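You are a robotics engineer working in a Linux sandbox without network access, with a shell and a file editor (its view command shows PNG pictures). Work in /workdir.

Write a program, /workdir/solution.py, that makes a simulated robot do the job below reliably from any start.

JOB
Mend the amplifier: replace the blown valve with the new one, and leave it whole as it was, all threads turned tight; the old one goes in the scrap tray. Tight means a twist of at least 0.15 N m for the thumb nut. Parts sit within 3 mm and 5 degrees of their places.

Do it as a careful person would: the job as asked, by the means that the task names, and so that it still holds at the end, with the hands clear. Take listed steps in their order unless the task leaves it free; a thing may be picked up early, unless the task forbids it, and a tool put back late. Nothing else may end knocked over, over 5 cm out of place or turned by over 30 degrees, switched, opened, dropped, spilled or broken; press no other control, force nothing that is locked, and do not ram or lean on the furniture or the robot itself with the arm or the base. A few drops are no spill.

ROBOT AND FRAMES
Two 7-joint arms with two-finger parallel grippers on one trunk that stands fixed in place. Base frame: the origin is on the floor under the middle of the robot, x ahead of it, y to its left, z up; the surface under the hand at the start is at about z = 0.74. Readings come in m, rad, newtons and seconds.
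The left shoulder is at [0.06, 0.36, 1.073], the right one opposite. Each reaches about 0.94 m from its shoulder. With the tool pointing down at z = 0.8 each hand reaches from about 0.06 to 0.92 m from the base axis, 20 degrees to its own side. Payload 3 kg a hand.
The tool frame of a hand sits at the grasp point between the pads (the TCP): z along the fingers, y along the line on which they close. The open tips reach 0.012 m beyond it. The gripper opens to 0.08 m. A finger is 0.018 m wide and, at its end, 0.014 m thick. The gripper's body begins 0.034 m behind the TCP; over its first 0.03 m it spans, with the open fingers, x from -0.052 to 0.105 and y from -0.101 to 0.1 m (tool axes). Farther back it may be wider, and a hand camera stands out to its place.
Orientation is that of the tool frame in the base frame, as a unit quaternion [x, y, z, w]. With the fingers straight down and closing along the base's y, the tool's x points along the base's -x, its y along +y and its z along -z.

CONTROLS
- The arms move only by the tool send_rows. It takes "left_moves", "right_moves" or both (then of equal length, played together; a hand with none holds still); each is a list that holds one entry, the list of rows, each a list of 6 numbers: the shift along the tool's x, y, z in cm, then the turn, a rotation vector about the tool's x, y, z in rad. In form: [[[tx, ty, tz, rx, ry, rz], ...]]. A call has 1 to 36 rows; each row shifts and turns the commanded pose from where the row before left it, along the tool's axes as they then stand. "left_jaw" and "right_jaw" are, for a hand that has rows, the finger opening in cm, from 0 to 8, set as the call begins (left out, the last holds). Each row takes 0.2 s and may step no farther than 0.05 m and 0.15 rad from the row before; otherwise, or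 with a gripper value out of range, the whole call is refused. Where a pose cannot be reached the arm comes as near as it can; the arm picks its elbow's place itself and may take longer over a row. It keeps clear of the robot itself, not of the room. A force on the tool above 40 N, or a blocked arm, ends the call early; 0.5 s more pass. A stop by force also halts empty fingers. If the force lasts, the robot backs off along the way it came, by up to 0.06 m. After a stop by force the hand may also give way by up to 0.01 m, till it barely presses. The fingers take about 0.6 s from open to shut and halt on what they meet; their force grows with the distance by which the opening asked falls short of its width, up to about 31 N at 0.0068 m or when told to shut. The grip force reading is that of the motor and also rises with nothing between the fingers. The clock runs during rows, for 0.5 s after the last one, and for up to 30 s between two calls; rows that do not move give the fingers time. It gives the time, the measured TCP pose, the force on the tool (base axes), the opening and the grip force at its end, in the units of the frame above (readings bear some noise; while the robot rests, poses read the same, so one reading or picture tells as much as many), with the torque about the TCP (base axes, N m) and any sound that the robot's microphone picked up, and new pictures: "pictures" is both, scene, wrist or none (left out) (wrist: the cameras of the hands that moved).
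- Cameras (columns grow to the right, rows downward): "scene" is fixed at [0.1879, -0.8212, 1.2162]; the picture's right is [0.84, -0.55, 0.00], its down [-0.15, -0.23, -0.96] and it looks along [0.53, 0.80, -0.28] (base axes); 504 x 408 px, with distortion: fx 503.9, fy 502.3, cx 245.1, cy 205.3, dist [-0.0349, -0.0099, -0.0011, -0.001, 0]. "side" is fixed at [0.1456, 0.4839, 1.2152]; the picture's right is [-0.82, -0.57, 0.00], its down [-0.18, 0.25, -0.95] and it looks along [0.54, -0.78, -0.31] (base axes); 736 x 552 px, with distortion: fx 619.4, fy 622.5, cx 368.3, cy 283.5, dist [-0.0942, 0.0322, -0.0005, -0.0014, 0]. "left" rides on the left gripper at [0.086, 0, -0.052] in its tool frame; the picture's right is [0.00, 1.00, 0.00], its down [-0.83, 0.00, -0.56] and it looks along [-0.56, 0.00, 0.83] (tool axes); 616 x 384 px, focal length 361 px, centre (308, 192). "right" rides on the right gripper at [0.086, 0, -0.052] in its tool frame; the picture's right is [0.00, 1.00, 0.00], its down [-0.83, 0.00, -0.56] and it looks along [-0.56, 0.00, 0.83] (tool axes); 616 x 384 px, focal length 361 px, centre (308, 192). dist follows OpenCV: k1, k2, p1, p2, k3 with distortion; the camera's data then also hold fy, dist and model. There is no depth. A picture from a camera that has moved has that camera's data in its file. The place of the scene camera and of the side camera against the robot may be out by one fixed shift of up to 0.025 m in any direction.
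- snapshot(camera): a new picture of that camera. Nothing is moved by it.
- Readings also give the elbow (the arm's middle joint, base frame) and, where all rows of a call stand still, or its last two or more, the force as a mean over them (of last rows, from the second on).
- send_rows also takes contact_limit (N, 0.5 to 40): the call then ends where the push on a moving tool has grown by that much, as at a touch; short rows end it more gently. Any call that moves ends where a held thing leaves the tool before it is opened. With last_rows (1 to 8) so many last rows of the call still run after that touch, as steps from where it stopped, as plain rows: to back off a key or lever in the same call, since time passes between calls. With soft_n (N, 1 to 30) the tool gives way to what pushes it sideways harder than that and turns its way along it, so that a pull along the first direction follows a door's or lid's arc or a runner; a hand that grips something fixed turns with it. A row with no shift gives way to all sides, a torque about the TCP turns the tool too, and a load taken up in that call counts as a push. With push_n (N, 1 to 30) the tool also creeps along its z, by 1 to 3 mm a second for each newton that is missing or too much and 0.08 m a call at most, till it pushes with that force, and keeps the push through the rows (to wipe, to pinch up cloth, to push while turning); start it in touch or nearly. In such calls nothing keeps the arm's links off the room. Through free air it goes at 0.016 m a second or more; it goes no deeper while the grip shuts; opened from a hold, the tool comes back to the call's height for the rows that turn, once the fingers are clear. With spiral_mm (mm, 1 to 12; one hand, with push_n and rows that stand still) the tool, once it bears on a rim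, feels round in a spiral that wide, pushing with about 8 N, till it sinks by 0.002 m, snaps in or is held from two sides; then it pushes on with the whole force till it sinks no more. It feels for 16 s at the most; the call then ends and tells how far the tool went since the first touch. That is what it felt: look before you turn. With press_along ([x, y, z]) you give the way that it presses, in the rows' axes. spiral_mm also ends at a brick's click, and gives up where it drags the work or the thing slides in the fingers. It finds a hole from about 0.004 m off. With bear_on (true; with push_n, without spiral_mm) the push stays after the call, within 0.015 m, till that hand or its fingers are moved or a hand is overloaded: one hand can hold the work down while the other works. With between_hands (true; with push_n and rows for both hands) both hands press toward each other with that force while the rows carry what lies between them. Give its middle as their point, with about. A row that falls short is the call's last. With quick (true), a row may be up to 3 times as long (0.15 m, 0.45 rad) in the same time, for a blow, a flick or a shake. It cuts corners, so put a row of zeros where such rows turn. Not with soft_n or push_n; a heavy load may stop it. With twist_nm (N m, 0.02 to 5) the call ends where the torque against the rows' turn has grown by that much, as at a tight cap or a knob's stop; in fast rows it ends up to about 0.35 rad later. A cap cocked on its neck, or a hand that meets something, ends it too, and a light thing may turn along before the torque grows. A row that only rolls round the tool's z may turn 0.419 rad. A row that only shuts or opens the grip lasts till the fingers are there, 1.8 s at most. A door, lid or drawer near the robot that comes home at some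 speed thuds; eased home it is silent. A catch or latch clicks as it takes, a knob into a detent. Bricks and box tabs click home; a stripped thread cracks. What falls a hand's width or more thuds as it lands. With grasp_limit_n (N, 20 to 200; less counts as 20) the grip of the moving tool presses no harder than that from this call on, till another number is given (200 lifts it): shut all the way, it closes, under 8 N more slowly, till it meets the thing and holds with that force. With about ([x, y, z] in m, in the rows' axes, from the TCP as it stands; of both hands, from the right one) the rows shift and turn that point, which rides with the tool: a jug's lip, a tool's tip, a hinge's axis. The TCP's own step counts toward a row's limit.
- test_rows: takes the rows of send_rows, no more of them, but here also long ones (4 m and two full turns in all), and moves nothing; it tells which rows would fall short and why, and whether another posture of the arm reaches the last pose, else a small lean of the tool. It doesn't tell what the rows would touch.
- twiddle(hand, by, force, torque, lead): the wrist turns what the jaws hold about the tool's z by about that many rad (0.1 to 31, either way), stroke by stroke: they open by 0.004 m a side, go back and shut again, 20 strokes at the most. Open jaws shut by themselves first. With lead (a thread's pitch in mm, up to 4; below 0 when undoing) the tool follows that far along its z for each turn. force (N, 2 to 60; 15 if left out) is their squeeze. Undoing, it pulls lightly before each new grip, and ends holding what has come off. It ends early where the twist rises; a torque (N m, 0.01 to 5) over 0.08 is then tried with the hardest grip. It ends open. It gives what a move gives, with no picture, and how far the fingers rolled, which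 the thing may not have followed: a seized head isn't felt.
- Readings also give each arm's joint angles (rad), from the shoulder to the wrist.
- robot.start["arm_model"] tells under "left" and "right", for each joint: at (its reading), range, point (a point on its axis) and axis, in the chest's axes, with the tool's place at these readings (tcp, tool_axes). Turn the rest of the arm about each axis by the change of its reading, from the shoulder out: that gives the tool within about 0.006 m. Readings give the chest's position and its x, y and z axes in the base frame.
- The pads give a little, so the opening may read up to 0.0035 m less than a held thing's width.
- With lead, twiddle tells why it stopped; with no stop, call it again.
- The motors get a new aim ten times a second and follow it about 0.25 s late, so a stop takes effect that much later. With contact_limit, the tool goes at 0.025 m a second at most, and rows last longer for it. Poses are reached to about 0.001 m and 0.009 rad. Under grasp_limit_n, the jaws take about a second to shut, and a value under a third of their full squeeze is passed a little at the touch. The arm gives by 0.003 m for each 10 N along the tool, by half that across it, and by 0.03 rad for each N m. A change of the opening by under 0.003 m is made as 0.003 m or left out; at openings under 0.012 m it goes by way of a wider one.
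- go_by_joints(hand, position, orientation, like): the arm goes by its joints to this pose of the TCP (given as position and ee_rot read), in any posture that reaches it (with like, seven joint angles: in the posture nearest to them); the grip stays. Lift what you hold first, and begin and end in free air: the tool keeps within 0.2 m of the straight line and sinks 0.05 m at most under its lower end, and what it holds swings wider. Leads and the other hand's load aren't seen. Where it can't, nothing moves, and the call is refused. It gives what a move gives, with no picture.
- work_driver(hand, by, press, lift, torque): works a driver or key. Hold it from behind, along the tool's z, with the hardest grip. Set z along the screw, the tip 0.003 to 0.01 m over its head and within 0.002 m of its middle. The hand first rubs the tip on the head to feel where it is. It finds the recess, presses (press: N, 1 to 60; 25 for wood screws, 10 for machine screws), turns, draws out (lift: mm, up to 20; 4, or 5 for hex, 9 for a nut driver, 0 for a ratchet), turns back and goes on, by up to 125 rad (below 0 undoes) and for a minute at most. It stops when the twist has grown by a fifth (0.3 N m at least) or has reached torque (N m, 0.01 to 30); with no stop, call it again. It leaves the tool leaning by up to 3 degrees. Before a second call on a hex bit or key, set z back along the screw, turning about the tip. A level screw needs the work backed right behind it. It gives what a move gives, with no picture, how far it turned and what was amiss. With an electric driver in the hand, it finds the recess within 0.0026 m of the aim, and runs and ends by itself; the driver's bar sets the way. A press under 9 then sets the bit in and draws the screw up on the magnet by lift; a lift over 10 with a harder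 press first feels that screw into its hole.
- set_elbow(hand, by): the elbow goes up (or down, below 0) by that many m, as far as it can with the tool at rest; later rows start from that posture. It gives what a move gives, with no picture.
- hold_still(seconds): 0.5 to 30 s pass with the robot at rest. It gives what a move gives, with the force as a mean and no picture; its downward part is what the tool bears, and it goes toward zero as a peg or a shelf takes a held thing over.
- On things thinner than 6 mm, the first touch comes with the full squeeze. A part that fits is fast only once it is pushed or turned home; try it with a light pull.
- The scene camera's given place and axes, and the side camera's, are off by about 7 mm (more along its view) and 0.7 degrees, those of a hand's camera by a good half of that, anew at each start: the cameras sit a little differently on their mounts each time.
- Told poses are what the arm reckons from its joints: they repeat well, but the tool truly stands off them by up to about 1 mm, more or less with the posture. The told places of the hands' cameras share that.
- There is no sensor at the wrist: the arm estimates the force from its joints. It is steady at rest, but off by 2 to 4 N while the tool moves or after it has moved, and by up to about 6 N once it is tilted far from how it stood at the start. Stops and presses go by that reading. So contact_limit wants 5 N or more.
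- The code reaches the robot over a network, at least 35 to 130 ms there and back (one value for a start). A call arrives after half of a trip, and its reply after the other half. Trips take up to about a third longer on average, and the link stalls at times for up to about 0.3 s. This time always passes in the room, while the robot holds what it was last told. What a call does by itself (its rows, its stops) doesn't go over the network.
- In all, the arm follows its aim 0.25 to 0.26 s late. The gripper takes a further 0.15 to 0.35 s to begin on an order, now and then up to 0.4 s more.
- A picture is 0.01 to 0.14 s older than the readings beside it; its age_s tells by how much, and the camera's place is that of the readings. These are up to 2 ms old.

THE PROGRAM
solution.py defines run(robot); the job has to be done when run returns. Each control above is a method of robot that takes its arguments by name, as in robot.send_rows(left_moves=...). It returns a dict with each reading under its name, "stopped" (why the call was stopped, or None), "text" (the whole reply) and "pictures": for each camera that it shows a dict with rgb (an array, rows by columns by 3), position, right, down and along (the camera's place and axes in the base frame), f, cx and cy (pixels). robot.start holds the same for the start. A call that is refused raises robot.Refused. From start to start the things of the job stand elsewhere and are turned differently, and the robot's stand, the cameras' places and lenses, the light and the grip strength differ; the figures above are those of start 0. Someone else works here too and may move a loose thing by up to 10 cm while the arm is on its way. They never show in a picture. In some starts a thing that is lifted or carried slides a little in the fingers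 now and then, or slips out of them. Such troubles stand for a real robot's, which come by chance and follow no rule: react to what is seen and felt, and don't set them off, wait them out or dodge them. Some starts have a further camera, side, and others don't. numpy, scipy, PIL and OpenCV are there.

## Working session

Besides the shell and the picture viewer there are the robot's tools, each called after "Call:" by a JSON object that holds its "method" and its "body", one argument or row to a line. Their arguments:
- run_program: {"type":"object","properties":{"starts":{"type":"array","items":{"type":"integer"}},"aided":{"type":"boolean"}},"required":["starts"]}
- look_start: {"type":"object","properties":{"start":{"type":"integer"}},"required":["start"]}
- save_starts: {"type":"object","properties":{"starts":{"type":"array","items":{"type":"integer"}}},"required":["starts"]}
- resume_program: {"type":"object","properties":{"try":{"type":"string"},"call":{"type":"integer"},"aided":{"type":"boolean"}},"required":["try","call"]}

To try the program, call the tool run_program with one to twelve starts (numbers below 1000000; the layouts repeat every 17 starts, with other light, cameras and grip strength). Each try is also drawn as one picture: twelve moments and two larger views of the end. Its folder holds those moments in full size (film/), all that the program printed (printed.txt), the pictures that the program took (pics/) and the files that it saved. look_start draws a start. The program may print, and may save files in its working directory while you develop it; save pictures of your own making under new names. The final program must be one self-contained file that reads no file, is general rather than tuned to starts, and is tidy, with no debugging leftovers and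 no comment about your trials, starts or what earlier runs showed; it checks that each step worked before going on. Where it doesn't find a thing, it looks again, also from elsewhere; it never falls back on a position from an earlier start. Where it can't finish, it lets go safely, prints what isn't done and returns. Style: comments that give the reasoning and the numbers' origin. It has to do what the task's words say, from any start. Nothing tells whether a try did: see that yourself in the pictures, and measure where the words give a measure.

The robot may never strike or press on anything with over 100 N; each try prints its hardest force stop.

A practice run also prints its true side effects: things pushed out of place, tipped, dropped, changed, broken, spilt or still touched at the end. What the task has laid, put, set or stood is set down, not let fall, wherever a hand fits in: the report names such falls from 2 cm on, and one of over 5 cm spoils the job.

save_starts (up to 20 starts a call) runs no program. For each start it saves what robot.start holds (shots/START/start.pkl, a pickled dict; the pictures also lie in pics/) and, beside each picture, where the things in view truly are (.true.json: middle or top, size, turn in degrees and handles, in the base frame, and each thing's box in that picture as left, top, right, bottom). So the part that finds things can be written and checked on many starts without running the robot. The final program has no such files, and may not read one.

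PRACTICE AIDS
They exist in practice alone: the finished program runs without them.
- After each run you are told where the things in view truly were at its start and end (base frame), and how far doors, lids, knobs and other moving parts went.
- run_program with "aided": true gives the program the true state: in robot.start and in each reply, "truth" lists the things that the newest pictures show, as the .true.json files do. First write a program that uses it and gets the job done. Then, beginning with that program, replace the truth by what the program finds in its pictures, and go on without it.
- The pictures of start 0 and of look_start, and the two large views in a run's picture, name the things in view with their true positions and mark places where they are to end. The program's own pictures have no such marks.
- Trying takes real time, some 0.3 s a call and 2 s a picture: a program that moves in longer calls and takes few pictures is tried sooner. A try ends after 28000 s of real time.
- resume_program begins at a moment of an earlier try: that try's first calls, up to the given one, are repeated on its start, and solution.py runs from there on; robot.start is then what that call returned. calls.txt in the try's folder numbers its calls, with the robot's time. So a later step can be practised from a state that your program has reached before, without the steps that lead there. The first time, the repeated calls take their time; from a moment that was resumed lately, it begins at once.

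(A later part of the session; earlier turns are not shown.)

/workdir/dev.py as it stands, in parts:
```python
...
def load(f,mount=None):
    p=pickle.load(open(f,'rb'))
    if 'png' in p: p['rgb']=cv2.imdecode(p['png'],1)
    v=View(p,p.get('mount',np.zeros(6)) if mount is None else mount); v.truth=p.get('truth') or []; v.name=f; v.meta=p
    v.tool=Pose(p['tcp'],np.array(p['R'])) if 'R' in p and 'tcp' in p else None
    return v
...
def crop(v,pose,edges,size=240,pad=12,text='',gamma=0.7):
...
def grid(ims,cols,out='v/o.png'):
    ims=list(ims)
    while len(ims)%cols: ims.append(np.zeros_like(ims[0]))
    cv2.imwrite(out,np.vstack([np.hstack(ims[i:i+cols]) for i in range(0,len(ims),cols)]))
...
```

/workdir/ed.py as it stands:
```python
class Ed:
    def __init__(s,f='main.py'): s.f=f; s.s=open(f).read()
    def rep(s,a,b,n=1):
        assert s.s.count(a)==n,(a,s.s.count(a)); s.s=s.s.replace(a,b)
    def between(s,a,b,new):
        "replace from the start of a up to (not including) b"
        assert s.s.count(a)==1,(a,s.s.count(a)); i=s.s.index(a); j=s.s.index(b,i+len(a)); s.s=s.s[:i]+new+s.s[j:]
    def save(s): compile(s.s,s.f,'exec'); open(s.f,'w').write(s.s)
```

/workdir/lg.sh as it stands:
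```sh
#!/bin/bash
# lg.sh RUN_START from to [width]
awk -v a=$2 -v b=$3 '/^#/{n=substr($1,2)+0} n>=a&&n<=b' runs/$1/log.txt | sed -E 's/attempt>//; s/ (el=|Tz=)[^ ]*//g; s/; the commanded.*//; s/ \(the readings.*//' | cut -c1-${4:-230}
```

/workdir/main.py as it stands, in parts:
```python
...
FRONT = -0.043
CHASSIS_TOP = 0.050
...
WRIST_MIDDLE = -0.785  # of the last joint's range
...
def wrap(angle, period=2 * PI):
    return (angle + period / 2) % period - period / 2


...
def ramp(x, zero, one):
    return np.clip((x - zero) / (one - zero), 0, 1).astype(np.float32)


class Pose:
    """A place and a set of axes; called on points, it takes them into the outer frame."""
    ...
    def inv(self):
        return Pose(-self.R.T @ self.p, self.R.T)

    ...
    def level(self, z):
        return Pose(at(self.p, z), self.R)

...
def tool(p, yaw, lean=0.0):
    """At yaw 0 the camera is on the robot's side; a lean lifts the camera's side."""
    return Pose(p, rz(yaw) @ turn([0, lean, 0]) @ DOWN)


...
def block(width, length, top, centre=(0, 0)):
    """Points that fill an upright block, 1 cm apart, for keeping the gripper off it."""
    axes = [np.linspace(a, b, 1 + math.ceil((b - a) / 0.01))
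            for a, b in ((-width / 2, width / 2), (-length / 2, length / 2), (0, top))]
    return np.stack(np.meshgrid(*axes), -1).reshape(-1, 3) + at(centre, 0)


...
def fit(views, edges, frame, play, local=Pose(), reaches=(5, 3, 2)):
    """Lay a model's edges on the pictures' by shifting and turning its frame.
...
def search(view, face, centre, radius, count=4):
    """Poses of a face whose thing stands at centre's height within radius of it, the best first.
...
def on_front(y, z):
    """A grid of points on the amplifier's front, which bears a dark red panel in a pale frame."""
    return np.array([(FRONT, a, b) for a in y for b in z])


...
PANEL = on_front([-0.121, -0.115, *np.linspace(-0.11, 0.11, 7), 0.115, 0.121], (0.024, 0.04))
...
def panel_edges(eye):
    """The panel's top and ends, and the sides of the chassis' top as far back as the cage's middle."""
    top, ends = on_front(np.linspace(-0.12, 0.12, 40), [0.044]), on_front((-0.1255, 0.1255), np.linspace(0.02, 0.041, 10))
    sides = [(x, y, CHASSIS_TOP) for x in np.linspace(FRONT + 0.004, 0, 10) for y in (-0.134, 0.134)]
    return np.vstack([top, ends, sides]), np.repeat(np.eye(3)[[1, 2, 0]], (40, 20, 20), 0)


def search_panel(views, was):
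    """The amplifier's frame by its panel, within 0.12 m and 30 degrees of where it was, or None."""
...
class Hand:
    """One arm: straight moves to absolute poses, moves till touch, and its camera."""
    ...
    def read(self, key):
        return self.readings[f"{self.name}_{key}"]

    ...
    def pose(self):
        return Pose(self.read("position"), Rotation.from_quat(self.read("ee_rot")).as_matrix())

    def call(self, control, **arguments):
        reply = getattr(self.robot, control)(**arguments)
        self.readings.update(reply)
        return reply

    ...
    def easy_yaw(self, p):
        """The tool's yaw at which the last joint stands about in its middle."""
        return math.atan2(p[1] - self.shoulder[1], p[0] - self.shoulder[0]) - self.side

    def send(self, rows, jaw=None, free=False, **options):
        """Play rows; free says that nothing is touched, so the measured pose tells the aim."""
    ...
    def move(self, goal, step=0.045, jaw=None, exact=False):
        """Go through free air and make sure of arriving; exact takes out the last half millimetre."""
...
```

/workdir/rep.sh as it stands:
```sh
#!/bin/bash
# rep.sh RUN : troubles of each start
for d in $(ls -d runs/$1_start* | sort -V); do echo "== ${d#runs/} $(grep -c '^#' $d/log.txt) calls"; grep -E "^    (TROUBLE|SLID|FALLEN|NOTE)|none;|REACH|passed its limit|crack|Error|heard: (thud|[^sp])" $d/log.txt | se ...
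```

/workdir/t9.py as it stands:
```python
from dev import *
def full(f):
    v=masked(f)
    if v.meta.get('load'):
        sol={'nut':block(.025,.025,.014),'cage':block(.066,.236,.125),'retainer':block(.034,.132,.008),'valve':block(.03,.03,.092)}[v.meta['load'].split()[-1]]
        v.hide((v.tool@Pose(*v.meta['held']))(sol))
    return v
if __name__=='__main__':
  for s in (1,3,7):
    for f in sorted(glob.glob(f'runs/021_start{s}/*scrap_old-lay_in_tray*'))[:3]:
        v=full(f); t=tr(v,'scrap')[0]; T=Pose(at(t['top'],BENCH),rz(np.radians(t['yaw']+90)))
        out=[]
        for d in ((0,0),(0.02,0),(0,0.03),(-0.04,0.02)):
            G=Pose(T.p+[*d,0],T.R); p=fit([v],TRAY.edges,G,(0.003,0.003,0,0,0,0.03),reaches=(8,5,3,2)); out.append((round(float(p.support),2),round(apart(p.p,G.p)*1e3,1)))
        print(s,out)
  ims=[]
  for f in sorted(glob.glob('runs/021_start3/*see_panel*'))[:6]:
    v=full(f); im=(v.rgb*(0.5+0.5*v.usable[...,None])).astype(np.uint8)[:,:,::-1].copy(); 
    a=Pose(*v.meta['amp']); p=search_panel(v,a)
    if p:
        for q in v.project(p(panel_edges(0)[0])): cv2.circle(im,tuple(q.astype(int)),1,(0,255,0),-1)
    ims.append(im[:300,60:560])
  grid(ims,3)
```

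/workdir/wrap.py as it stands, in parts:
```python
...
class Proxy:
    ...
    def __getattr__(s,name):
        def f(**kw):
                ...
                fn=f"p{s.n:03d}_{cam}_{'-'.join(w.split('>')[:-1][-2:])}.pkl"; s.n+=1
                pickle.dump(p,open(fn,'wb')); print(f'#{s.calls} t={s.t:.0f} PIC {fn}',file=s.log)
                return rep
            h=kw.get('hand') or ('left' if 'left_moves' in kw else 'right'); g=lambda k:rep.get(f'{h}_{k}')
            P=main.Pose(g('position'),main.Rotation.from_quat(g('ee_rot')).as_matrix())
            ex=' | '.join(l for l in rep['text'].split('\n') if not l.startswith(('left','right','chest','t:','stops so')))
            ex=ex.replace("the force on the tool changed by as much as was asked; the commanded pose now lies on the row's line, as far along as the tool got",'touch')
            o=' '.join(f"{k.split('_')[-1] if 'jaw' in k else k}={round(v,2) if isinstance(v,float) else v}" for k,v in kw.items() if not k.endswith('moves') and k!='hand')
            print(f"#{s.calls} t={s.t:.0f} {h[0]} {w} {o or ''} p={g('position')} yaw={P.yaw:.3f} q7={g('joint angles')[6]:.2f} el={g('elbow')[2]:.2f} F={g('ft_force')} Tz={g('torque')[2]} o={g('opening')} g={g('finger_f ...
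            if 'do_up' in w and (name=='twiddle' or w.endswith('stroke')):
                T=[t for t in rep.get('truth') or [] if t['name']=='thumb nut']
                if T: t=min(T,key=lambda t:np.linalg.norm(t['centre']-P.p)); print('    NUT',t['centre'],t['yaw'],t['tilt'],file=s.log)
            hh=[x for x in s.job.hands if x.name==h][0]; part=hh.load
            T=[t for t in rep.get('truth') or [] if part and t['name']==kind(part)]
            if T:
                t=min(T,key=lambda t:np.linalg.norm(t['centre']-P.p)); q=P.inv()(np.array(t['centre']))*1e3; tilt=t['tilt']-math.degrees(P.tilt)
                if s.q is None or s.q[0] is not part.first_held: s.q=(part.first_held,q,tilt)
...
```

Call:
{"method": "resume_program", "body": {
  "try": "022_start4",
  "call": 660,
  "aided": true
}}

```text
start 4: the program ran to its end; ended at 917 s after 20 calls; force stops 0; side effects: wj amp nut is still touched; picture: runs/024_start4/film.png
truly, at the start (base frame, m): valve retainer middle [0.706, -0.195, 0.884], turned -90.0 degrees; valve cage middle [0.706, -0.195, 0.864], turned -90.0 degrees; valve middle [0.706, -0.15, 0.837], turned -90.0 degrees; valve middle [0.589, -0.272, 0.794], turned -118.0 degrees; thumb nut middle [0.706, -0.195, 0.895], turned -90.0 degrees; thumb nut middle [0.706, -0.094, 0.922], turned -90.0 degrees; thumb nut middle [0.706, -0.296, 0.922], turned -90.0 degrees; blown valve middle [0.706, -0.24, 0.837], turned -90.0 degrees; scrap top [0.57, -0.048, 0.744], turned -100.0 degrees; diffuser block middle [0.591, -0.483, 0.781], turned -96.0 degrees
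truly, at the end (base frame, m): valve retainer middle [0.706, -0.196, 0.884], turned -90.0 degrees; valve cage middle [0.45, 0.19, 0.814], turned -45.0 degrees; valve middle [0.706, -0.15, 0.837], turned -90.0 degrees; valve middle [0.706, -0.24, 0.837], turned -92.0 degrees; thumb nut middle [0.708, -0.189, 0.902], turned 27.0 degrees; thumb nut middle [0.59, 0.09, 0.747], turned 45.0 degrees; thumb nut middle [0.58, -0.38, 0.747], turned 105.0 degrees; blown valve middle [0.561, -0.05, 0.76], turned 111.0 degrees; scrap top [0.57, -0.048, 0.744], turned -100.0 degrees; valve amplifier middle [0.743, -0.195, 0.832], turned -90.0 degrees; valve holder middle [0.589, -0.272, 0.751], turned -118.0 degrees; scrap tray middle [0.57, -0.048, 0.757], turned -100.0 degrees; diffuser block middle [0.743, -0.48, 0.793], turned -95.0 degrees; diffuser block middle [0.667, -0.483, 0.781], turned -91.0 degrees; amplifier leaflet middle [1.026, -0.182, 0.873], turned -91.0 degrees; diffuser block middle [0.819, -0.48, 0.793], turned -92.0 degrees
```

```bash
cd /workdir && cat runs/024_start4/log.txt | cut -c1-200; python -c "
from dev import *
grid([cv2.resize(cv2.imread(f'runs/024_start4/d{i}.png')[224:,208:408],None,fx=1.4,fy=1.4) for i in range(10)],5)
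"
```

```text
start 906.9 [0.7059, -0.1947, 0.9153] [-1.1, 2.0, -0.1] [([0.706, -0.196, 0.91], 1, 27.0)] 0.0238 36.4 None []
down 907.7 [0.7062, -0.1946, 0.914] [0.0, 1.6, 0.5] [([0.706, -0.196, 0.908], 1, 27.0)] 0.0238 36.0 None []
down 908.7 [0.7061, -0.1946, 0.9129] [-0.8, 1.8, 0.1] [([0.706, -0.196, 0.907], 1, 27.0)] 0.0238 36.2 None []
down 909.6 [0.7063, -0.1946, 0.9118] [-0.2, 1.2, 0.0] [([0.706, -0.196, 0.906], 1, 27.0)] 0.0238 35.5 None []
down 910.6 [0.7062, -0.1946, 0.9107] [1.5, 1.4, 0.5] [([0.706, -0.196, 0.905], 1, 27.0)] 0.0238 36.2 None []
down 911.6 [0.7061, -0.1946, 0.9094] [0.5, 2.4, -0.4] [([0.706, -0.196, 0.904], 1, 27.0)] 0.0238 36.2 None []
down 912.5 [0.7061, -0.1945, 0.9082] [0.0, 0.5, -0.5] [([0.706, -0.196, 0.903], 1, 27.0)] 0.0238 35.8 None []
down 913.5 [0.7062, -0.1945, 0.9083] [0.0, 0.5, -0.5] [([0.706, -0.196, 0.903], 1, 27.0)] 0.0238 35.8 None []
down 914.5 [0.706, -0.1941, 0.9066] [0.6, 1.4, -1.0] [([0.708, -0.189, 0.902], 3, 27.0)] 0.0235 35.6 None []
down 915.5 [0.706, -0.194, 0.9065] [1.2, 1.5, 1.1] [([0.708, -0.189, 0.902], 2, 27.0)] 0.0235 35.6 None []
down 916.4 [0.706, -0.194, 0.9065] [0.3, 1.1, 3.9] [([0.708, -0.189, 0.902], 2, 27.0)] 0.0235 36.5 None []
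```

View /workdir/v/o.png

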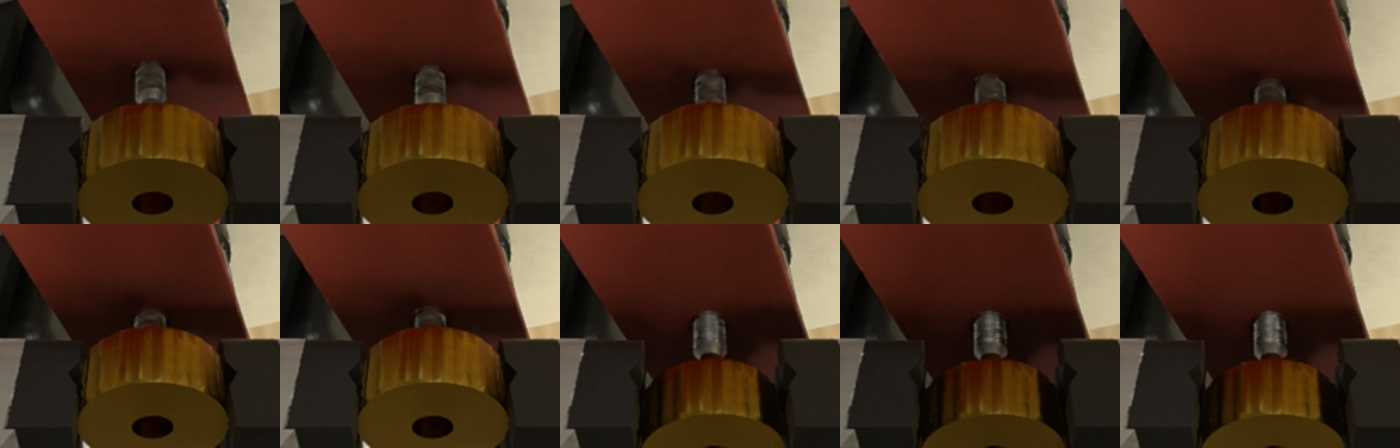

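```bash
cd /workdir && python -c "
import pickle,numpy as np
np.set_printoptions(precision=3,suppress=True,linewidth=200)
s=pickle.load(open('shots/0/start.pkl','rb'))
m=s['arm_model']
for h in m:
    print(h)
    if isinstance(m[h],dict):
        for k,v in m[h].items():
            if isinstance(v,list) and isinstance(v[0],dict):
                for j in v: print('  ',j)
            else: print('  ',k,v)
    else: print(m[h])
print([k for k in s])
"; for s in 13 3; do echo start $s; grep -E "^#[0-9]+ t=[0-9]+ r " runs/022_start$s/log.txt | sed -E 's/attempt>//' | awk '{for(i=1;i<=NF;i++) if($i ~ /^el=/) e=$i; match($0,/p=\[[^]]*\]/); p=substr($0,RSTART,RLENGTH); match($0,/yaw=[^ ]* q7=[^ ]*/); y=substr($0,RSTART,RLENGTH); if ($4 ~ /travel>move$/) print $1,substr($4,1,28),p,y,e}' | awk 'NR%4==0' | head -24; done
```

```text
left
   at [0.68923, -0.43616, 0.1508, 2.26491, 0.06562, 1.30935, 0.80774]
   range [[-2.86234, 2.86234], [-1.72788, 1.72788], [-2.86234, 2.86234], [0.10472, 3.03687], [-2.86234, 2.86234], [-0.57596, 3.12414], [-3.64774, 2.07694]]
   point [[0.06, 0.36, 0.0], [0.06, 0.36, 0.0], [-0.043, 0.4449, 0.2864], [0.0061, 0.3883, 0.3209], [0.2729, 0.1008, 0.3011], [0.2729, 0.1008, 0.3011], [0.3337, 0.0371, 0.194]]
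   axis [[0.0, 0.0, -1.0], [0.6359, 0.7718, 0.0], [0.3261, -0.2687, -0.9064], [0.7338, 0.6764, 0.0635], [-0.6667, 0.699, 0.2587], [0.7236, 0.6902, 0.0002], [0.0, -0.0003, 1.0]]
   slides [False, False, False, False, False, False, False]
   tcp [0.3337, 0.0371, 0.094]
   tool_axes [[-1.0, 0.0013, 0.0], [0.0013, 1.0, 0.0003], [0.0, 0.0003, -1.0]]
right
   at [0.03962, -0.52081, 0.0843, 2.47767, 0.04555, 1.18298, 0.09477]
   range [[-2.86234, 2.86234], [-1.72788, 1.72788], [-2.86234, 2.86234], [0.10472, 3.03687], [-2.86234, 2.86234], [-0.57596, 3.12414], [-3.64774, 2.07694]]
   point [[0.06, -0.36, 0.0], [0.06, -0.36, 0.0], [-0.0971, -0.3662, 0.2741], [-0.0261, -0.3565, 0.315], [0.3584, -0.3158, 0.2463], [0.3584, -0.3158, 0.2463], [0.4461, -0.3074, 0.1394]]
   axis [[0.0, 0.0, 1.0], [-0.0396, 0.9992, 0.0], [-0.4972, -0.0197, 0.8674], [-0.1124, 0.9928, -0.0419], [0.9218, 0.0884, -0.3776], [-0.0954, 0.9954, 0.0002], [0.0006, 0.0003, -1.0]]
   slides [False, False, False, False, False, False, False]
   tcp [0.4461, -0.3074, 0.0394]
   tool_axes [[-1.0, -0.0007, -0.0006], [-0.0007, 1.0, 0.0003], [0.0006, 0.0003, -1.0]]
['stopped', 'text', 't', 'left_position', 'left_ee_rot', 'left_ft_force', 'left_torque', 'left_opening', 'left_finger_force', 'left_joint angles', 'left_elbow', 'right_position', 'right_ee_rot', 'right_ft_force', 'right_torque', 'right_opening', 'right_finger_force', 'right_joint angles', 'right_elbow', 'chest position', 'chest axes', 'pictures', 'arm_model']
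start 13
#18 prepare>calibrate>use>travel p=[0.2979, -0.6189, 1.1506] yaw=-0.004 q7=-0.37 el=1.33
#75 prepare>calibrate>sight>trav p=[0.6917, 0.0557, 1.0255] yaw=0.002 q7=0.59 el=1.25
#87 prepare>calibrate>sight>trav p=[0.7052, -0.0447, 0.9741] yaw=-2.726 q7=-2.88 el=1.27
#95 prepare>calibrate>see_panel> p=[0.4983, 0.1073, 0.9687] yaw=-0.301 q7=1.17 el=1.33
#160 put_aside>set_down>carry>tra p=[0.5402, -0.1282, 0.9737] yaw=-1.036 q7=1.49 el=1.38
#434 fit_spare>take>fetch>locate> p=[0.7156, -0.2298, 1.0605] yaw=2.204 q7=-1.67 el=1.30
#444 fit_spare>take>fetch>travel> p=[0.6592, -0.1484, 0.9716] yaw=0.651 q7=0.12 el=1.29
#454 fit_spare>take>fetch>read_ma p=[0.6199, -0.1475, 0.9721] yaw=-0.006 q7=0.72 el=1.33
#463 fit_spare>take>fetch>travel> p=[0.6586, -0.1471, 0.8802] yaw=0.637 q7=0.19 el=1.26
#482 fit_spare>plug_in>bring_over p=[0.6964, -0.0217, 1.0352] yaw=0.758 q7=0.20 el=1.19
#491 follow_amp>see_panel>views>w p=[0.4982, 0.0057, 1.0348] yaw=0.301 q7=1.07 el=1.23
#499 follow_amp>see_panel>views>w p=[0.4979, 0.0967, 1.0345] yaw=-0.273 q7=1.67 el=1.24
#507 fit_spare>plug_in>bring_over p=[0.6135, 0.0447, 1.0347] yaw=0.489 q7=0.68 el=1.20
#520 follow_amp>see_panel>views>w p=[0.4987, 0.0973, 1.0348] yaw=-0.273 q7=1.65 el=1.24
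#528 fit_spare>plug_in>bring_over p=[0.5857, 0.0588, 1.0356] yaw=0.370 q7=0.87 el=1.20
#534 follow_amp>see_panel>views>w p=[0.4974, 0.0053, 1.0355] yaw=0.299 q7=1.09 el=1.22
#545 follow_amp>see_panel>views>w p=[0.4984, 0.0968, 1.0348] yaw=-0.271 q7=1.67 el=1.23
#553 fit_spare>plug_in>bring_over p=[0.5931, 0.0562, 1.0354] yaw=0.413 q7=0.80 el=1.21
#560 follow_amp>see_panel>views>w p=[0.4977, 0.0052, 0.969] yaw=0.297 q7=1.10 el=1.22
#570 follow_amp>see_panel>views>w p=[0.498, 0.097, 1.0347] yaw=-0.265 q7=1.64 el=1.25
#578 fit_spare>plug_in>bring_over p=[0.6035, 0.0497, 1.0352] yaw=0.446 q7=0.74 el=1.21
#587 follow_amp>see_panel>views>w p=[0.4974, 0.0045, 1.0351] yaw=0.299 q7=1.06 el=1.24
#595 follow_amp>see_panel>views>w p=[0.4978, 0.0969, 1.035] yaw=-0.269 q7=1.67 el=1.23
#603 fit_spare>plug_in>bring_over p=[0.6159, 0.0431, 1.0364] yaw=0.485 q7=0.67 el=1.21
start 3
#18 prepare>calibrate>sight>trav p=[0.7022, -0.1472, 1.0937] yaw=-0.008 q7=0.39 el=1.33
#30 prepare>calibrate>sight>trav p=[0.7552, -0.2458, 0.9747] yaw=-0.940 q7=1.13 el=1.29
#42 prepare>calibrate>sight>trav p=[0.7564, -0.0454, 0.9738] yaw=-0.685 q7=1.16 el=1.23
#54 prepare>calibrate>see_panel> p=[0.5476, -0.1967, 0.9717] yaw=0.295 q7=0.04 el=1.39
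#62 put_aside>take>unscrew>strad p=[0.7551, -0.2472, 0.9733] yaw=1.165 q7=-0.86 el=1.29
#66 put_aside>take>unscrew>strad p=[0.7558, -0.2464, 0.9729] yaw=1.165 q7=-0.85 el=1.29
#138 put_aside>take>unscrew>strad p=[0.561, -0.1213, 0.9716] yaw=2.090 q7=-1.50 el=1.37
#143 put_aside>take>unscrew>strad p=[0.7556, -0.0444, 0.9734] yaw=1.424 q7=-0.83 el=1.22
#207 put_aside>set_down>carry>tra p=[0.3997, 0.2888, 0.7834] yaw=2.097 q7=-0.71 el=1.17
#228 put_aside>set_down>carry>tra p=[0.5021, 0.1908, 1.0991] yaw=3.136 q7=-2.01 el=1.29
#242 put_aside>take>unscrew>strad p=[0.7552, -0.1461, 0.9473] yaw=1.294 q7=-0.86 el=1.26
#304 put_aside>set_down>carry>tra p=[0.7554, -0.1454, 0.9737] yaw=-2.555 q7=-3.16 el=1.25
#319 put_aside>take>take_off_seat p=[0.7555, -0.146, 0.9722] yaw=1.568 q7=-1.15 el=1.27
#335 put_aside>set_down>carry>tra p=[0.6014, -0.0309, 0.7831] yaw=1.574 q7=-0.78 el=1.26
#350 see_panel>views>watch>travel p=[0.5484, -0.1967, 0.9691] yaw=0.301 q7=0.03 el=1.39
#360 scrap_old>take>take_off_seat p=[0.7554, -0.1896, 0.9723] yaw=0.786 q7=-0.48 el=1.28
#376 scrap_old>lay_in_tray>locate p=[0.649, -0.2278, 1.0321] yaw=2.753 q7=-2.44 el=1.36
#400 fit_spare>take>fetch>read_ma p=[0.5746, -0.3521, 0.9712] yaw=-0.006 q7=-0.04 el=1.39
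#409 fit_spare>take>fetch>travel> p=[0.6112, -0.3505, 0.8794] yaw=0.929 q7=-1.27 el=1.33
#439 fit_spare>read_mark>views>wa p=[0.7551, -0.189, 0.9719] yaw=0.792 q7=-0.87 el=1.25
#447 put_back>take>fetch>locate>v p=[0.6003, -0.1278, 0.9727] yaw=1.578 q7=-1.39 el=1.35
#465 put_back>bring_over_seat>car p=[0.6006, -0.03, 0.9733] yaw=1.568 q7=-1.33 el=1.32
#483 do_up>take>fetch>locate>view p=[0.5285, 0.2866, 0.9747] yaw=-1.984 q7=-3.44 el=1.12
#491 do_up>take>fetch>locate>view p=[0.5221, 0.2914, 0.9747] yaw=-1.958 q7=-3.45 el=1.12
```

```bash
cd /workdir && python - <<'E'
from ed import Ed
e=Ed('wrap.py')
e.rep("""q7={g('joint angles')[6]:.2f} el=""","""q7={g('joint angles')[6]:.2f} q={','.join(f'{x:.1f}' for x in g('joint angles')[:6])} el=""")
e.save()
E
sed -i 's/(el=|Tz=)/(el=|Tz=|q=)/' lg.sh; sed -i 's/(yaw=|q7=|el=|Tz=|g=)/(yaw=|q7=|q=|el=|Tz=|g=)/' rep.sh
cat > exp3.py <<'E'
import numpy as np, math, main, cv2
from main import *
def run(robot):
    rd=dict(robot.start); h=Hand(robot,rd,'right'); log=open('log.txt','w',buffering=1)
    def show(tag,r=None):
        print(tag,rd.get('t'),h.pose.p.round(3),round(h.pose.yaw,2),np.round(h.read('joint angles'),2),h.read('elbow'),r and r.get('stopped'),file=log)
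    show('start')
    def canon(pose):
        az=math.atan2(pose.p[1]-h.shoulder[1],pose.p[0]-h.shoulder[0])
        return [-h.side*az,0.2,0,1.8,0,1.5,WRIST_MIDDLE+h.side*wrap(pose.yaw-h.easy_yaw(pose.p))]
    def by(pose):
        try:
            r=h.call('go_by_joints',hand='right',position=pose.p.tolist(),orientation=Rotation.from_matrix(pose.R).as_quat().tolist(),like=canon(pose)); h.aim=h.pose; show('by',r); print(r['text'][-300:],file=log)
        except robot.Refused as e: print('refused',e,file=log)
    h.move(h.aim.level(1.1)); show('up')
    show('elbow',h.call('set_elbow',hand='right',by=0.2)); h.aim=h.pose
    by(h.pose)
    for p,yaw in [((0.705,0.01,1.035),0.8),((0.5,0.1,1.035),-0.3),((0.5,0.0,1.035),0.3),((0.705,0.01,1.035),0.8),((0.47,0.29,1.035),2),((0.45,-0.3,1.035),0),((0.75,-0.25,1.035),1),((0.3,-0.62,1.15),0),((0.75,-0.05,1.035),1.3),((0.45,-0.1,1.035),-1),((0.75,-0.05,1.035),1.3)]:
        try: h.move(tool(p,yaw))
        except Trouble as e: print(e,file=log)
        show('mv')
        h.send([[0]*6]*5); show('  still')
    by(h.pose)
E
sed -n 472,475p runs/022_start13/calls.txt
```

```text
472 672.9 s send_rows
473 673.0 s test_rows
474 675.0 s send_rows
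475 675.1 s test_rows
```

Call:
{"method": "resume_program", "body": {
  "try": "022_start13",
  "call": 474,
  "aided": true
}}

```text
start 13: the program ran to its end; ended at 738 s after 61 calls; force stops 0; side effects: wj valve right is still touched; picture: runs/025_start13/film.png
truly, at the start (base frame, m): valve retainer middle [0.706, 0.055, 0.884], turned -90.0 degrees; valve cage middle [0.706, 0.055, 0.864], turned -90.0 degrees; valve middle [0.706, 0.1, 0.837], turned -90.0 degrees; valve middle [0.659, -0.148, 0.794], turned -98.0 degrees; thumb nut middle [0.706, 0.055, 0.895], turned -90.0 degrees; thumb nut middle [0.706, 0.156, 0.922], turned -90.0 degrees; thumb nut middle [0.706, -0.046, 0.922], turned -90.0 degrees; blown valve middle [0.706, 0.01, 0.837], turned -90.0 degrees; scrap top [0.557, 0.006, 0.744], turned 140.0 degrees; diffuser block middle [0.591, -0.233, 0.781], turned -96.0 degrees; diffuser block middle [0.667, -0.233, 0.781], turned -91.0 degrees; diffuser block middle [0.743, -0.23, 0.793], turned -95.0 degrees; diffuser block middle [0.588, -0.31, 0.769], turned -87.0 degrees; diffuser block middle [0.515, -0.235, 0.757], turned -90.0 degrees; diffuser block middle [0.515, -0.31, 0.757], turned -84.0 degrees; valve holder middle [0.659, -0.148, 0.751], turned -98.0 degrees
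truly, at the end (base frame, m): valve retainer middle [0.551, 0.191, 0.744], turned -90.0 degrees; valve cage middle [0.481, 0.469, 0.814], turned -90.0 degrees; valve middle [0.706, 0.1, 0.837], turned -90.0 degrees; valve middle [0.751, -0.05, 1.0], turned -60.0 degrees; thumb nut middle [0.649, 0.331, 0.747], turned 58.0 degrees; thumb nut middle [0.711, 0.33, 0.747], turned 16.0 degrees; thumb nut middle [0.54, -0.128, 0.747], turned -106.0 degrees; blown valve middle [0.556, 0.005, 0.76], turned 108.0 degrees; scrap top [0.557, 0.006, 0.744], turned 140.0 degrees; valve amplifier middle [0.743, 0.055, 0.832], turned -90.0 degrees; diffuser block middle [0.743, -0.23, 0.793], turned -95.0 degrees; diffuser block middle [0.819, -0.23, 0.793], turned -92.0 degrees; valve holder middle [0.659, -0.148, 0.751], turned -98.0 degrees; diffuser block middle [0.667, -0.233, 0.781], turned -91.0 degrees; scrap tray middle [0.557, 0.006, 0.757], turned 140.0 degrees; diffuser block middle [0.591, -0.233, 0.781], turned -96.0 degrees
```

```bash
cd /workdir && cut -c1-220 runs/025_start13/log.txt
```

```text
start 675.0 [ 0.659 -0.147  1.035] 0.65 [ 2.48 -0.67 -1.9   1.73 -0.66  1.24  0.1 ] [0.279, -0.4319, 1.305] None
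up 676.0 [ 0.658 -0.147  1.1  ] 0.65 [ 2.46 -0.62 -1.83  1.63 -0.6   1.37  0.06] [0.267, -0.424, 1.3182] None
elbow 677.3 [ 0.658 -0.147  1.1  ] 0.65 [ 2.66 -0.4  -2.17  1.65 -0.34  1.27 -0.09] [0.238, -0.376, 1.3459] None
refused it found no way there; nothing moved
the right hand did not get to [0.705 0.01  1.035]: out of reach
mv 682.3 [ 0.696 -0.023  1.049] 0.76 [ 2.86 -1.18 -1.61  1.23 -1.19  1.66  0.2 ] [0.365, -0.363, 1.1891] None
  still 684.0 [ 0.696 -0.023  1.049] 0.76 [ 2.86 -1.18 -1.61  1.23 -1.19  1.66  0.2 ] [0.365, -0.363, 1.1891] None
mv 688.2 [0.501 0.098 1.036] -0.31 [ 2.86 -0.98 -1.63  1.71 -0.99  1.43  1.68] [0.3371, -0.3552, 1.2459] None
  still 690.0 [0.501 0.098 1.036] -0.31 [ 2.86 -0.98 -1.63  1.71 -0.99  1.43  1.68] [0.3371, -0.3552, 1.2459] None
mv 692.4 [4.990e-01 1.000e-03 1.035e+00] 0.29 [ 2.54 -1.06 -1.45  1.96 -1.05  1.48  1.06] [0.329, -0.4471, 1.236] None
  still 694.0 [4.990e-01 1.000e-03 1.035e+00] 0.29 [ 2.54 -1.06 -1.45  1.96 -1.05  1.48  1.06] [0.329, -0.4471, 1.236] None
the right hand did not get to [0.705 0.01  1.035]: out of reach
mv 698.7 [0.668 0.005 1.036] 0.7 [ 2.86 -1.22 -1.57  1.32 -1.23  1.66  0.35] [0.368, -0.3629, 1.1822] None
  still 700.3 [0.668 0.005 1.036] 0.7 [ 2.86 -1.22 -1.57  1.32 -1.23  1.66  0.35] [0.368, -0.3629, 1.1822] None
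the right hand did not get to [0.47  0.29  1.035]: out of reach
mv 704.5 [0.664 0.01  1.036] 0.94 [ 2.86 -1.23 -1.56  1.33 -1.24  1.65  0.12] [0.368, -0.3642, 1.181] None
  still 706.1 [0.664 0.01  1.036] 0.94 [ 2.86 -1.23 -1.56  1.33 -1.24  1.65  0.12] [0.368, -0.3642, 1.181] None
mv 708.8 [ 0.451 -0.3    1.035] 0.01 [ 1.58 -1.32 -1.14  2.5  -1.08  1.62  1.  ] [0.138, -0.6569, 1.184] None
  still 710.4 [ 0.451 -0.3    1.034] 0.01 [ 1.58 -1.32 -1.14  2.5  -1.08  1.62  1.  ] [0.138, -0.6569, 1.184] None
mv 712.8 [ 0.75  -0.25   1.035] 1.0 [ 2.44 -1.28 -1.49  1.37 -1.3   1.7  -0.29] [0.3432, -0.4912, 1.17] None
  still 714.4 [ 0.751 -0.25   1.035] 1.0 [ 2.44 -1.28 -1.49  1.37 -1.3   1.7  -0.29] [0.3441, -0.4902, 1.169] None
mv 718.0 [ 0.301 -0.621  1.149] 0.0 [ 0.72 -1.45 -0.84  2.37 -0.92  1.96  0.12] [-0.1289, -0.609, 1.167] None
  still 719.6 [ 0.302 -0.622  1.149] 0.0 [ 0.73 -1.45 -0.84  2.36 -0.92  1.96  0.13] [-0.1291, -0.6099, 1.1659] None
mv 725.0 [ 0.751 -0.05   1.038] 1.3 [ 0.52  0.76 -0.18  1.03  0.13  1.36 -0.93] [0.3072, -0.234, 1.245] None
  still 726.6 [ 0.751 -0.05   1.037] 1.3 [ 0.52  0.76 -0.18  1.03  0.13  1.36 -0.93] [0.3072, -0.234, 1.245] None
mv 729.8 [ 0.45  -0.101  1.035] -0.99 [ 1.03 -0.21 -0.43  2.39 -0.11  0.95  1.66] [0.0931, -0.372, 1.398] None
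  still 731.4 [ 0.451 -0.1    1.034] -1.0 [ 1.03 -0.21 -0.43  2.38 -0.11  0.95  1.66] [0.093, -0.3709, 1.3979] None
mv 734.4 [ 0.751 -0.051  1.035] 1.29 [ 0.7   0.81 -0.49  1.03  0.36  1.38 -1.01] [0.298, -0.21, 1.2391] None
  still 736.0 [ 0.75  -0.051  1.035] 1.3 [ 0.71  0.8  -0.49  1.04  0.35  1.38 -1.02] [0.2961, -0.2099, 1.2409] None
by 737.7 [ 0.751 -0.05   1.036] 1.3 [ 0.41  0.75  0.02  1.05 -0.01  1.34 -0.87] [0.3121, -0.249, 1.2481] None
]
right_torque: [-0.06, -0.25, -0.01]
right_opening: 0.0272
right_finger_force: 36.2
right_joint angles: [0.408, 0.749, 0.021, 1.049, -0.012, 1.342, -0.874]
right_elbow: [0.3121, -0.249, 1.2481]
chest position: [-0.0001, -0.0001, 1.073]
chest axes: [[1.0, 0.0, 0.0], [0.0, 1.0, 0.0], [0.0, 0.0, 1.0]]
```

```bash
cd /workdir && grep -H "spiral_mm" runs/02[0-2]_*/log.txt | sed -E 's/runs.0//; s/.log.txt://; s/ (yaw=|q7=|el=|Tz=|g=|F=)[^a-z]*//g' | cut -c1-250; echo; grep -c "start_thread>lower" runs/02[0-2]_*/log.txt | tr '\n' ' ' | sed 's/runs.//g; s/.log.txt//g'; echo; python -c "
from t9 import *
ims=[]
for s,fs in ((1,sorted(glob.glob('runs/022_start1/*views-watch*'))),(3,sorted(glob.glob('runs/022_start3/*views-watch*')))):
    fs=[f for f in fs if 'see_panel' in load(f).meta['where']]
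    print(s,len(fs),[(f[-28:-16],load(f).meta['call']) for f in fs])
    for f in (fs[4:6] if s==1 else fs[2:4]):
        pass
    vs=[full(f) for f in (fs[4:6] if s==1 else fs[2:4])]
    a=Pose(*vs[0].meta['amp']); p=search_panel(vs,a); print((a.inv()@p).p*1e3,p.support)
    for v in vs:
        ims.append(crop(v,p,panel_edges,size=480,pad=5)[130:350])
grid(ims,2)
"
```

```text
22_start7#782 t=1197 r attempt>do_up>start_thread>push push_n=6 spiral_mm=3 p=[0.655, -0.0454, 0.9347]q7=-0.87z=0.1 o=0.0238the right tool went since the first touch: [-0.0007, 0.0004, -0.003] | stopped in row 10 (right hand): it sank and bears again

020_start0:0 020_start1:0 020_start10:0 020_start2:0 020_start3:0 020_start4:0 020_start6:0 020_start7:0 021_start1:0 021_start3:0 021_start7:0 022_start1:1 022_start13:0 022_start14:0 022_start3:0 022_start4:2 022_start7:3 
1 14 [('t1/p016_left', 58), ('t1/p017_left', 62), ('1/p030_right', 104), ('1/p031_right', 108), ('t1/p057_left', 425), ('t1/p058_left', 429), ('1/p107_right', 774), ('1/p108_right', 778), ('1/p114_right', 798), ('1/p115_right', 802), ('1/p124_right', 830), ('1/p125_right', 834), ('1/p134_right', 862), ('1/p135_right', 866)]
[ 6.08 -0.01  0.  ] 0.8693312102673101
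3 4 [('3/p016_right', 56), ('3/p017_right', 60), ('3/p037_right', 351), ('3/p038_right', 355)]
[ 5.56 -0.31  0.  ] 0.8443527221679688
```

View /workdir/v/o.png

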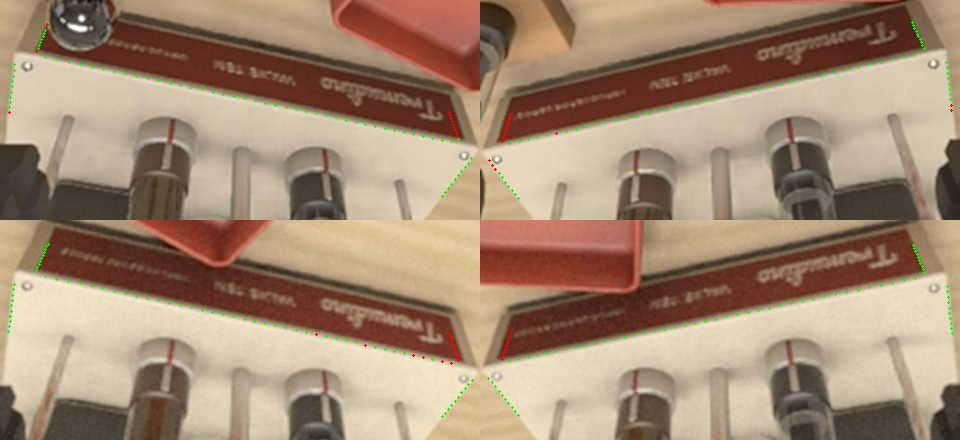

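```bash
cd /workdir && cp main.py main_022.py && python - <<'E'
from ed import Ed
e=Ed()
e.rep('FRONT = -0.043','FRONT = -0.041')
e.rep("block(0.16, 0.268, CHASSIS_TOP, (0.037, 0))","block(0.158, 0.268, CHASSIS_TOP, (0.038, 0))")
e.between('def panel_edges(eye):','def search_panel','''def panel_edges(eye):
    top, ends = on_front(np.linspace(-0.12, 0.12, 40), [0.044]), on_front((-0.1255, 0.1255), np.linspace(0.02, 0.041, 10))
    return np.vstack([top, ends]), np.repeat(np.eye(3)[1:], (40, 20), 0)


''')
e.rep('''    pose = fit(views, panel_edges, guess, (0.005, 0.005, 0, 0, 0, 0.05), reaches=(4, 3, 2, 2))
''','''    for view in views:  # in redness alone, the chassis' edge 3 pixels off cannot be taken for the panel's
        view.rgb = np.dstack([100 * ramp(view.rg - view.gb, 0, 0.6)] * 3)
    pose = fit(views, panel_edges, guess, (0.005, 0.005, 0, 0, 0, 0.05), reaches=(6, 4, 3, 2))
''')
e.save()
E
cat > t11.py <<'E'
from t9 import *
import re
for d in sorted(glob.glob('runs/022_start*')):
    fs=[l.split()[-1] for l in open(d+'/log.txt') if re.search(r'PIC .*views-watch|PANEL',l)]
    L=[l for l in open(d+'/log.txt') if re.search(r'PIC|PANEL',l)]
    out=[]
    for i,l in enumerate(L):
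        if 'PANEL' in l and i>1 and all('views-watch' in x for x in L[i-2:i]):
            vs=[full(d+'/'+x.split()[-1]) for x in L[i-2:i]]
            if not all('see_panel' in v.meta['where'] for v in vs): continue
            a=Pose(*vs[0].meta['amp']); p=search_panel(vs,a)
            out.append(vs[0].meta['hand'][0]+(' none' if not p else ' %.1f %.1f %.2f s%.2f'%(*((a.inv()@p).p*1e3)[:2],np.degrees(p.yaw-a.yaw),p.support)))
    print(d[9:],' | '.join(out))
E
python t11.py
```

```text
start1 l -1.2 -1.6 -0.01 s0.83 | r -1.2 -1.2 -0.11 s0.84 | l -1.4 -1.7 0.04 s0.83 | r -1.3 -1.0 -0.19 s0.83 | r -1.4 2.3 -0.22 s0.83 | r -1.0 -0.8 -0.18 s0.83 | r -1.4 -0.8 -0.19 s0.83
start13 l -0.8 -0.4 0.03 s0.83 | r -1.1 1.6 0.01 s0.83 | l -0.6 0.9 -0.03 s0.92
start14 r -2.2 -2.4 -0.09 s0.83 | l -1.7 -2.0 -0.05 s0.83 | r -2.1 -2.2 -0.08 s0.83 | r none | r none | r none | r none | r none
start3 r -1.1 -2.2 0.13 s0.83 | r -1.8 1.5 0.13 s0.83
start4 r -1.5 -1.7 -0.10 s0.83 | r -1.5 -1.9 -0.07 s0.83 | r -1.4 -1.8 -0.13 s0.83 | r -1.3 -1.4 -0.12 s0.83 | r -1.2 1.6 -0.04 s0.83 | r -1.1 1.7 -0.08 s0.83 | r -0.8 -1.2 0.02 s0.83 | r -0.6 -1.2 -0.01 s0.83
start7 r -0.8 1.2 -0.10 s0.82 | l -0.7 0.4 0.03 s0.86 | r -1.2 1.7 0.01 s0.83
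```

```bash
cd /workdir && sed -i 's/on_front((-0.1255, 0.1255), np.linspace(0.02, 0.041, 10))/on_front((-0.123, 0.123), np.linspace(0.02, 0.041, 10))/; s/on_front(np.linspace(-0.12, 0.12, 40), \[0.044\])/on_front(np.linspace(-0.12, 0.12, 40), [0.043])/' main.py && python t11.py; python -c "
from t9 import *
fs=[f for f in sorted(glob.glob('runs/022_start14/*views-watch*')) if 'see_panel' in load(f).meta['where']][6:8]
vs=[full(f) for f in fs]; a=Pose(*vs[0].meta['amp'])
grid([(v.rgb*(0.5+0.5*v.usable[...,None])).astype(np.uint8)[:,:,::-1] for v in vs],2)
"
```

```text
start1 l -0.3 0.8 -0.05 s0.83 | r -0.1 1.4 -0.16 s0.84 | l -0.4 0.8 0.02 s0.84 | r -0.3 0.7 -0.28 s0.86 | r -0.4 -0.0 -0.23 s0.84 | r -0.0 0.3 -0.23 s0.83 | r -0.5 1.0 -0.23 s0.85
start13 l 0.1 0.3 0.02 s0.76 | r -0.1 -0.1 0.07 s0.92 | l 0.2 -0.9 -0.09 s0.83
start14 r -1.2 0.1 -0.08 s1.00 | l -0.9 0.0 -0.07 s1.00 | r -1.1 0.2 -0.09 s1.00 | r none | r none | r none | r none | r none
start3 r -0.2 0.1 0.12 s0.91 | r -0.9 -0.3 0.17 s0.97
start4 r -0.5 1.0 -0.06 s0.86 | r -0.6 0.7 -0.03 s0.85 | r -0.4 0.9 -0.10 s0.85 | r -0.3 -0.1 -0.12 s0.83 | r -0.3 -0.5 -0.05 s0.90 | r -0.2 -0.3 -0.07 s0.94 | r 0.0 -0.4 -0.00 s0.83 | r 0.3 -0.7 -0.03 s0.83
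start7 r 0.2 -0.1 -0.09 s0.83 | l 0.2 -1.5 0.00 s0.83 | r -0.2 -0.3 0.06 s0.85
```

View /workdir/v/o.png

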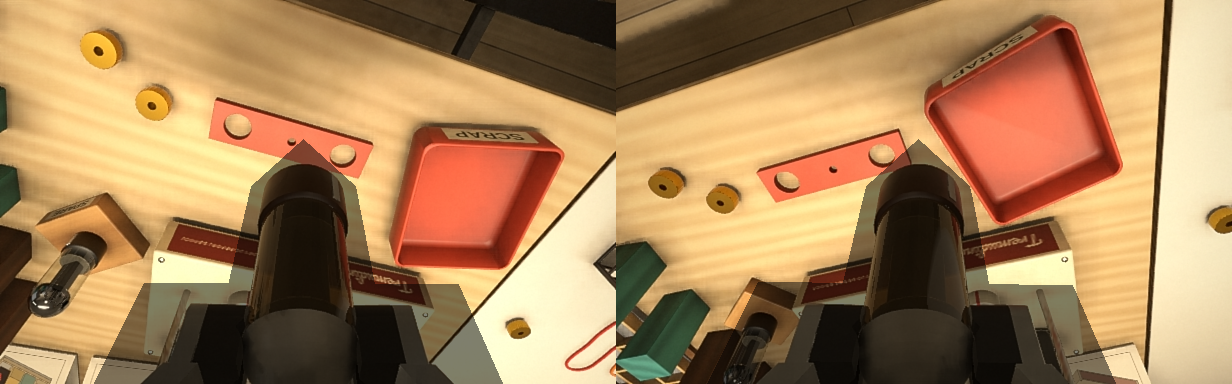

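```bash
cd /workdir && python - <<'E'
from ed import Ed
e=Ed()
e.between('def panel_edges(eye):','def search_panel','''def panel_edges(eye):
    """The panel's upper edge, and the sides of the chassis' top as far back as the cage's middle."""
    sides = [(x, y, CHASSIS_TOP) for x in np.linspace(FRONT + 0.004, 0, 10) for y in (-0.134, 0.134)]
    return np.vstack([on_front(np.linspace(-0.12, 0.12, 30), [0.043]), sides]), np.repeat(np.eye(3)[[1, 0]], (30, 20), 0)


''')
e.rep('''    for view in views:  # in redness alone, the chassis' edge 3 pixels off cannot be taken for the panel's
        view.rgb = np.dstack([100 * ramp(view.rg - view.gb, 0, 0.6)] * 3)
''','''    for view in views:  # with redness stressed, the chassis' edge 3 pixels off is not taken for the panel's
        view.rgb = np.dstack([view.rgb, 400 * ramp(view.rg - view.gb, 0, 0.6)])
''')
e.save()
E
python t11.py
```

```text
start1 l -0.1 0.4 -0.05 s0.91 | r 0.0 0.3 -0.20 s0.92 | l -0.2 0.0 -0.01 s1.00 | r -0.1 0.7 -0.24 s0.94 | r -0.3 0.7 -0.19 s0.95 | r 0.1 0.8 -0.21 s0.94 | r -0.3 0.8 -0.23 s0.93
start13 l 0.4 0.2 0.04 s0.92 | r 0.0 -0.1 0.05 s0.94 | l 0.6 0.4 -0.01 s0.98
start14 r -1.1 0.0 -0.11 s0.94 | l -0.7 -0.1 -0.06 s0.91 | r -1.0 0.2 -0.07 s0.99 | r -1.0 0.2 0.06 s0.68 | r none | r -1.3 0.1 -0.06 s0.66 | r none | r -0.9 -0.0 0.03 s0.66
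start3 r 0.1 0.0 0.11 s0.94 | r -0.6 -0.3 0.16 s1.00
start4 r -0.4 0.2 -0.10 s0.91 | r -0.4 0.0 -0.09 s0.99 | r -0.3 0.2 -0.13 s0.99 | r -0.2 0.3 -0.13 s0.99 | r -0.1 -0.3 -0.05 s0.99 | r -0.0 -0.3 -0.07 s0.98 | r 0.3 0.3 0.01 s0.98 | r 0.5 0.3 -0.01 s0.98
start7 r 0.3 0.1 -0.08 s0.93 | l 0.4 -0.4 0.04 s0.90 | r -0.1 0.1 0.05 s0.99
```

```bash
cd /workdir && ./lg.sh 022_start4 676 720 200 | grep -E "SIGHT|PIC|TROUBLE" | head -16; tail -3 runs/022_start4/log.txt | cut -c1-200; python -c "
from t9 import *
fs=sorted(glob.glob('runs/022_start4/p09[0-2]*'))
vs=[full(f) for f in fs]; print([ (t['centre'],t['tilt']) for v in vs for t in v.truth if t['name']=='thumb nut'])
grid([v.rgb.astype(np.uint8)[:,100:516,::-1] for v in vs],3)
"
```

```text
#676 t=927 PIC p088_right_views-watch.pkl
#679 t=930 PIC p089_right_views-watch.pkl
    SIGHT retainer's nut none; truth []
#681 t=931 PIC p090_right_views-watch.pkl
    SIGHT retainer's nut none; truth []
#685 t=937 PIC p091_right_views-watch.pkl
    SIGHT retainer's nut at [0.6091, -0.2203, 0.901] yaw -0.0 tilt 0.0
#690 t=942 PIC p092_right_take-fetch.pkl
    SIGHT retainer's nut none; truth []
#694 t=945 PIC p093_right_views-watch.pkl
    SIGHT retainer's nut none; truth []
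#696 t=947 PIC p094_right_views-watch.pkl
    SIGHT retainer's nut none; truth []
#699 t=949 PIC p095_right_views-watch.pkl
    SIGHT retainer's nut at [0.5783, -0.2291, 0.901] yaw -0.0 tilt 0.0
#704 t=955 PIC p096_right_take-fetch.pkl
#903 t=1129 r stand_clear>travel>move  p=[0.3009, -0.6202, 1.1507] yaw=0.002 q7=-1.21 el=1.35 F=[1.7, 2.4, 0.2] Tz=-0.06 o=0.0592 g=0.1 
cpu 62
#904 t=1129 PIC p149_scene_.pkl
[]
```

View /workdir/v/o.png

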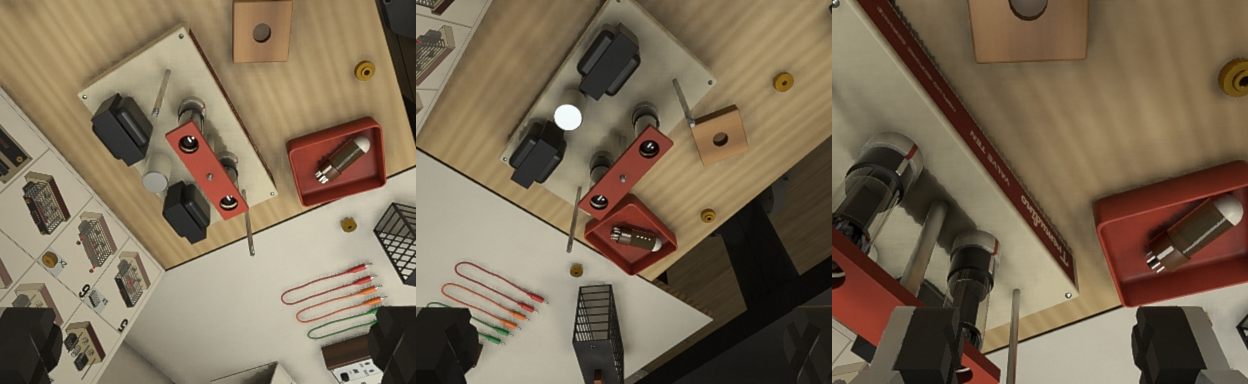

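```bash
cd /workdir && cat > t12.py <<'E'
from t9 import *
fs=sorted(glob.glob('runs/022_start4/p1[0-4]*_right*')+glob.glob('runs/022_start4/p09*'))
ims=[]
for f in fs:
    v=full(f)
    for p in search(v,NUT,at((0.5,-0.2),BENCH),0.1,2):
        d=np.linalg.norm(p.p-v.camera.p)
        ims.append((d,crop(v,p,lambda e:(NUT.points[::12],NUT.tangents[::12]),size=300,pad=14,text='%.3f %.3f sc %.2f sup %.2f'%(*p.p[:2],p.score,p.support))))
ims.sort(key=lambda x:x[0])
v=full(glob.glob('runs/022_start4/p091*')[0])
extra=[crop(v,p,lambda e:(NUT.points[::6],NUT.tangents[::6]),size=300,pad=20,text='sc %.2f sup %.2f'%(p.score,p.support)) for p in search(v,NUT,np.array([0.609,-0.22,0.894]),0.02,1)]
grid([i for _,i in ims[:1]+ims[8:10]]+extra,4)
E
python t12.py; grep -o "truly, at the end.*" runs/022_start4/*.txt | head -1 | cut -c1-100; ls runs/022_start4 | grep -v pkl
```

```text
calls.txt
film
film.png
log.txt
pics
printed.txt
solution.py
```

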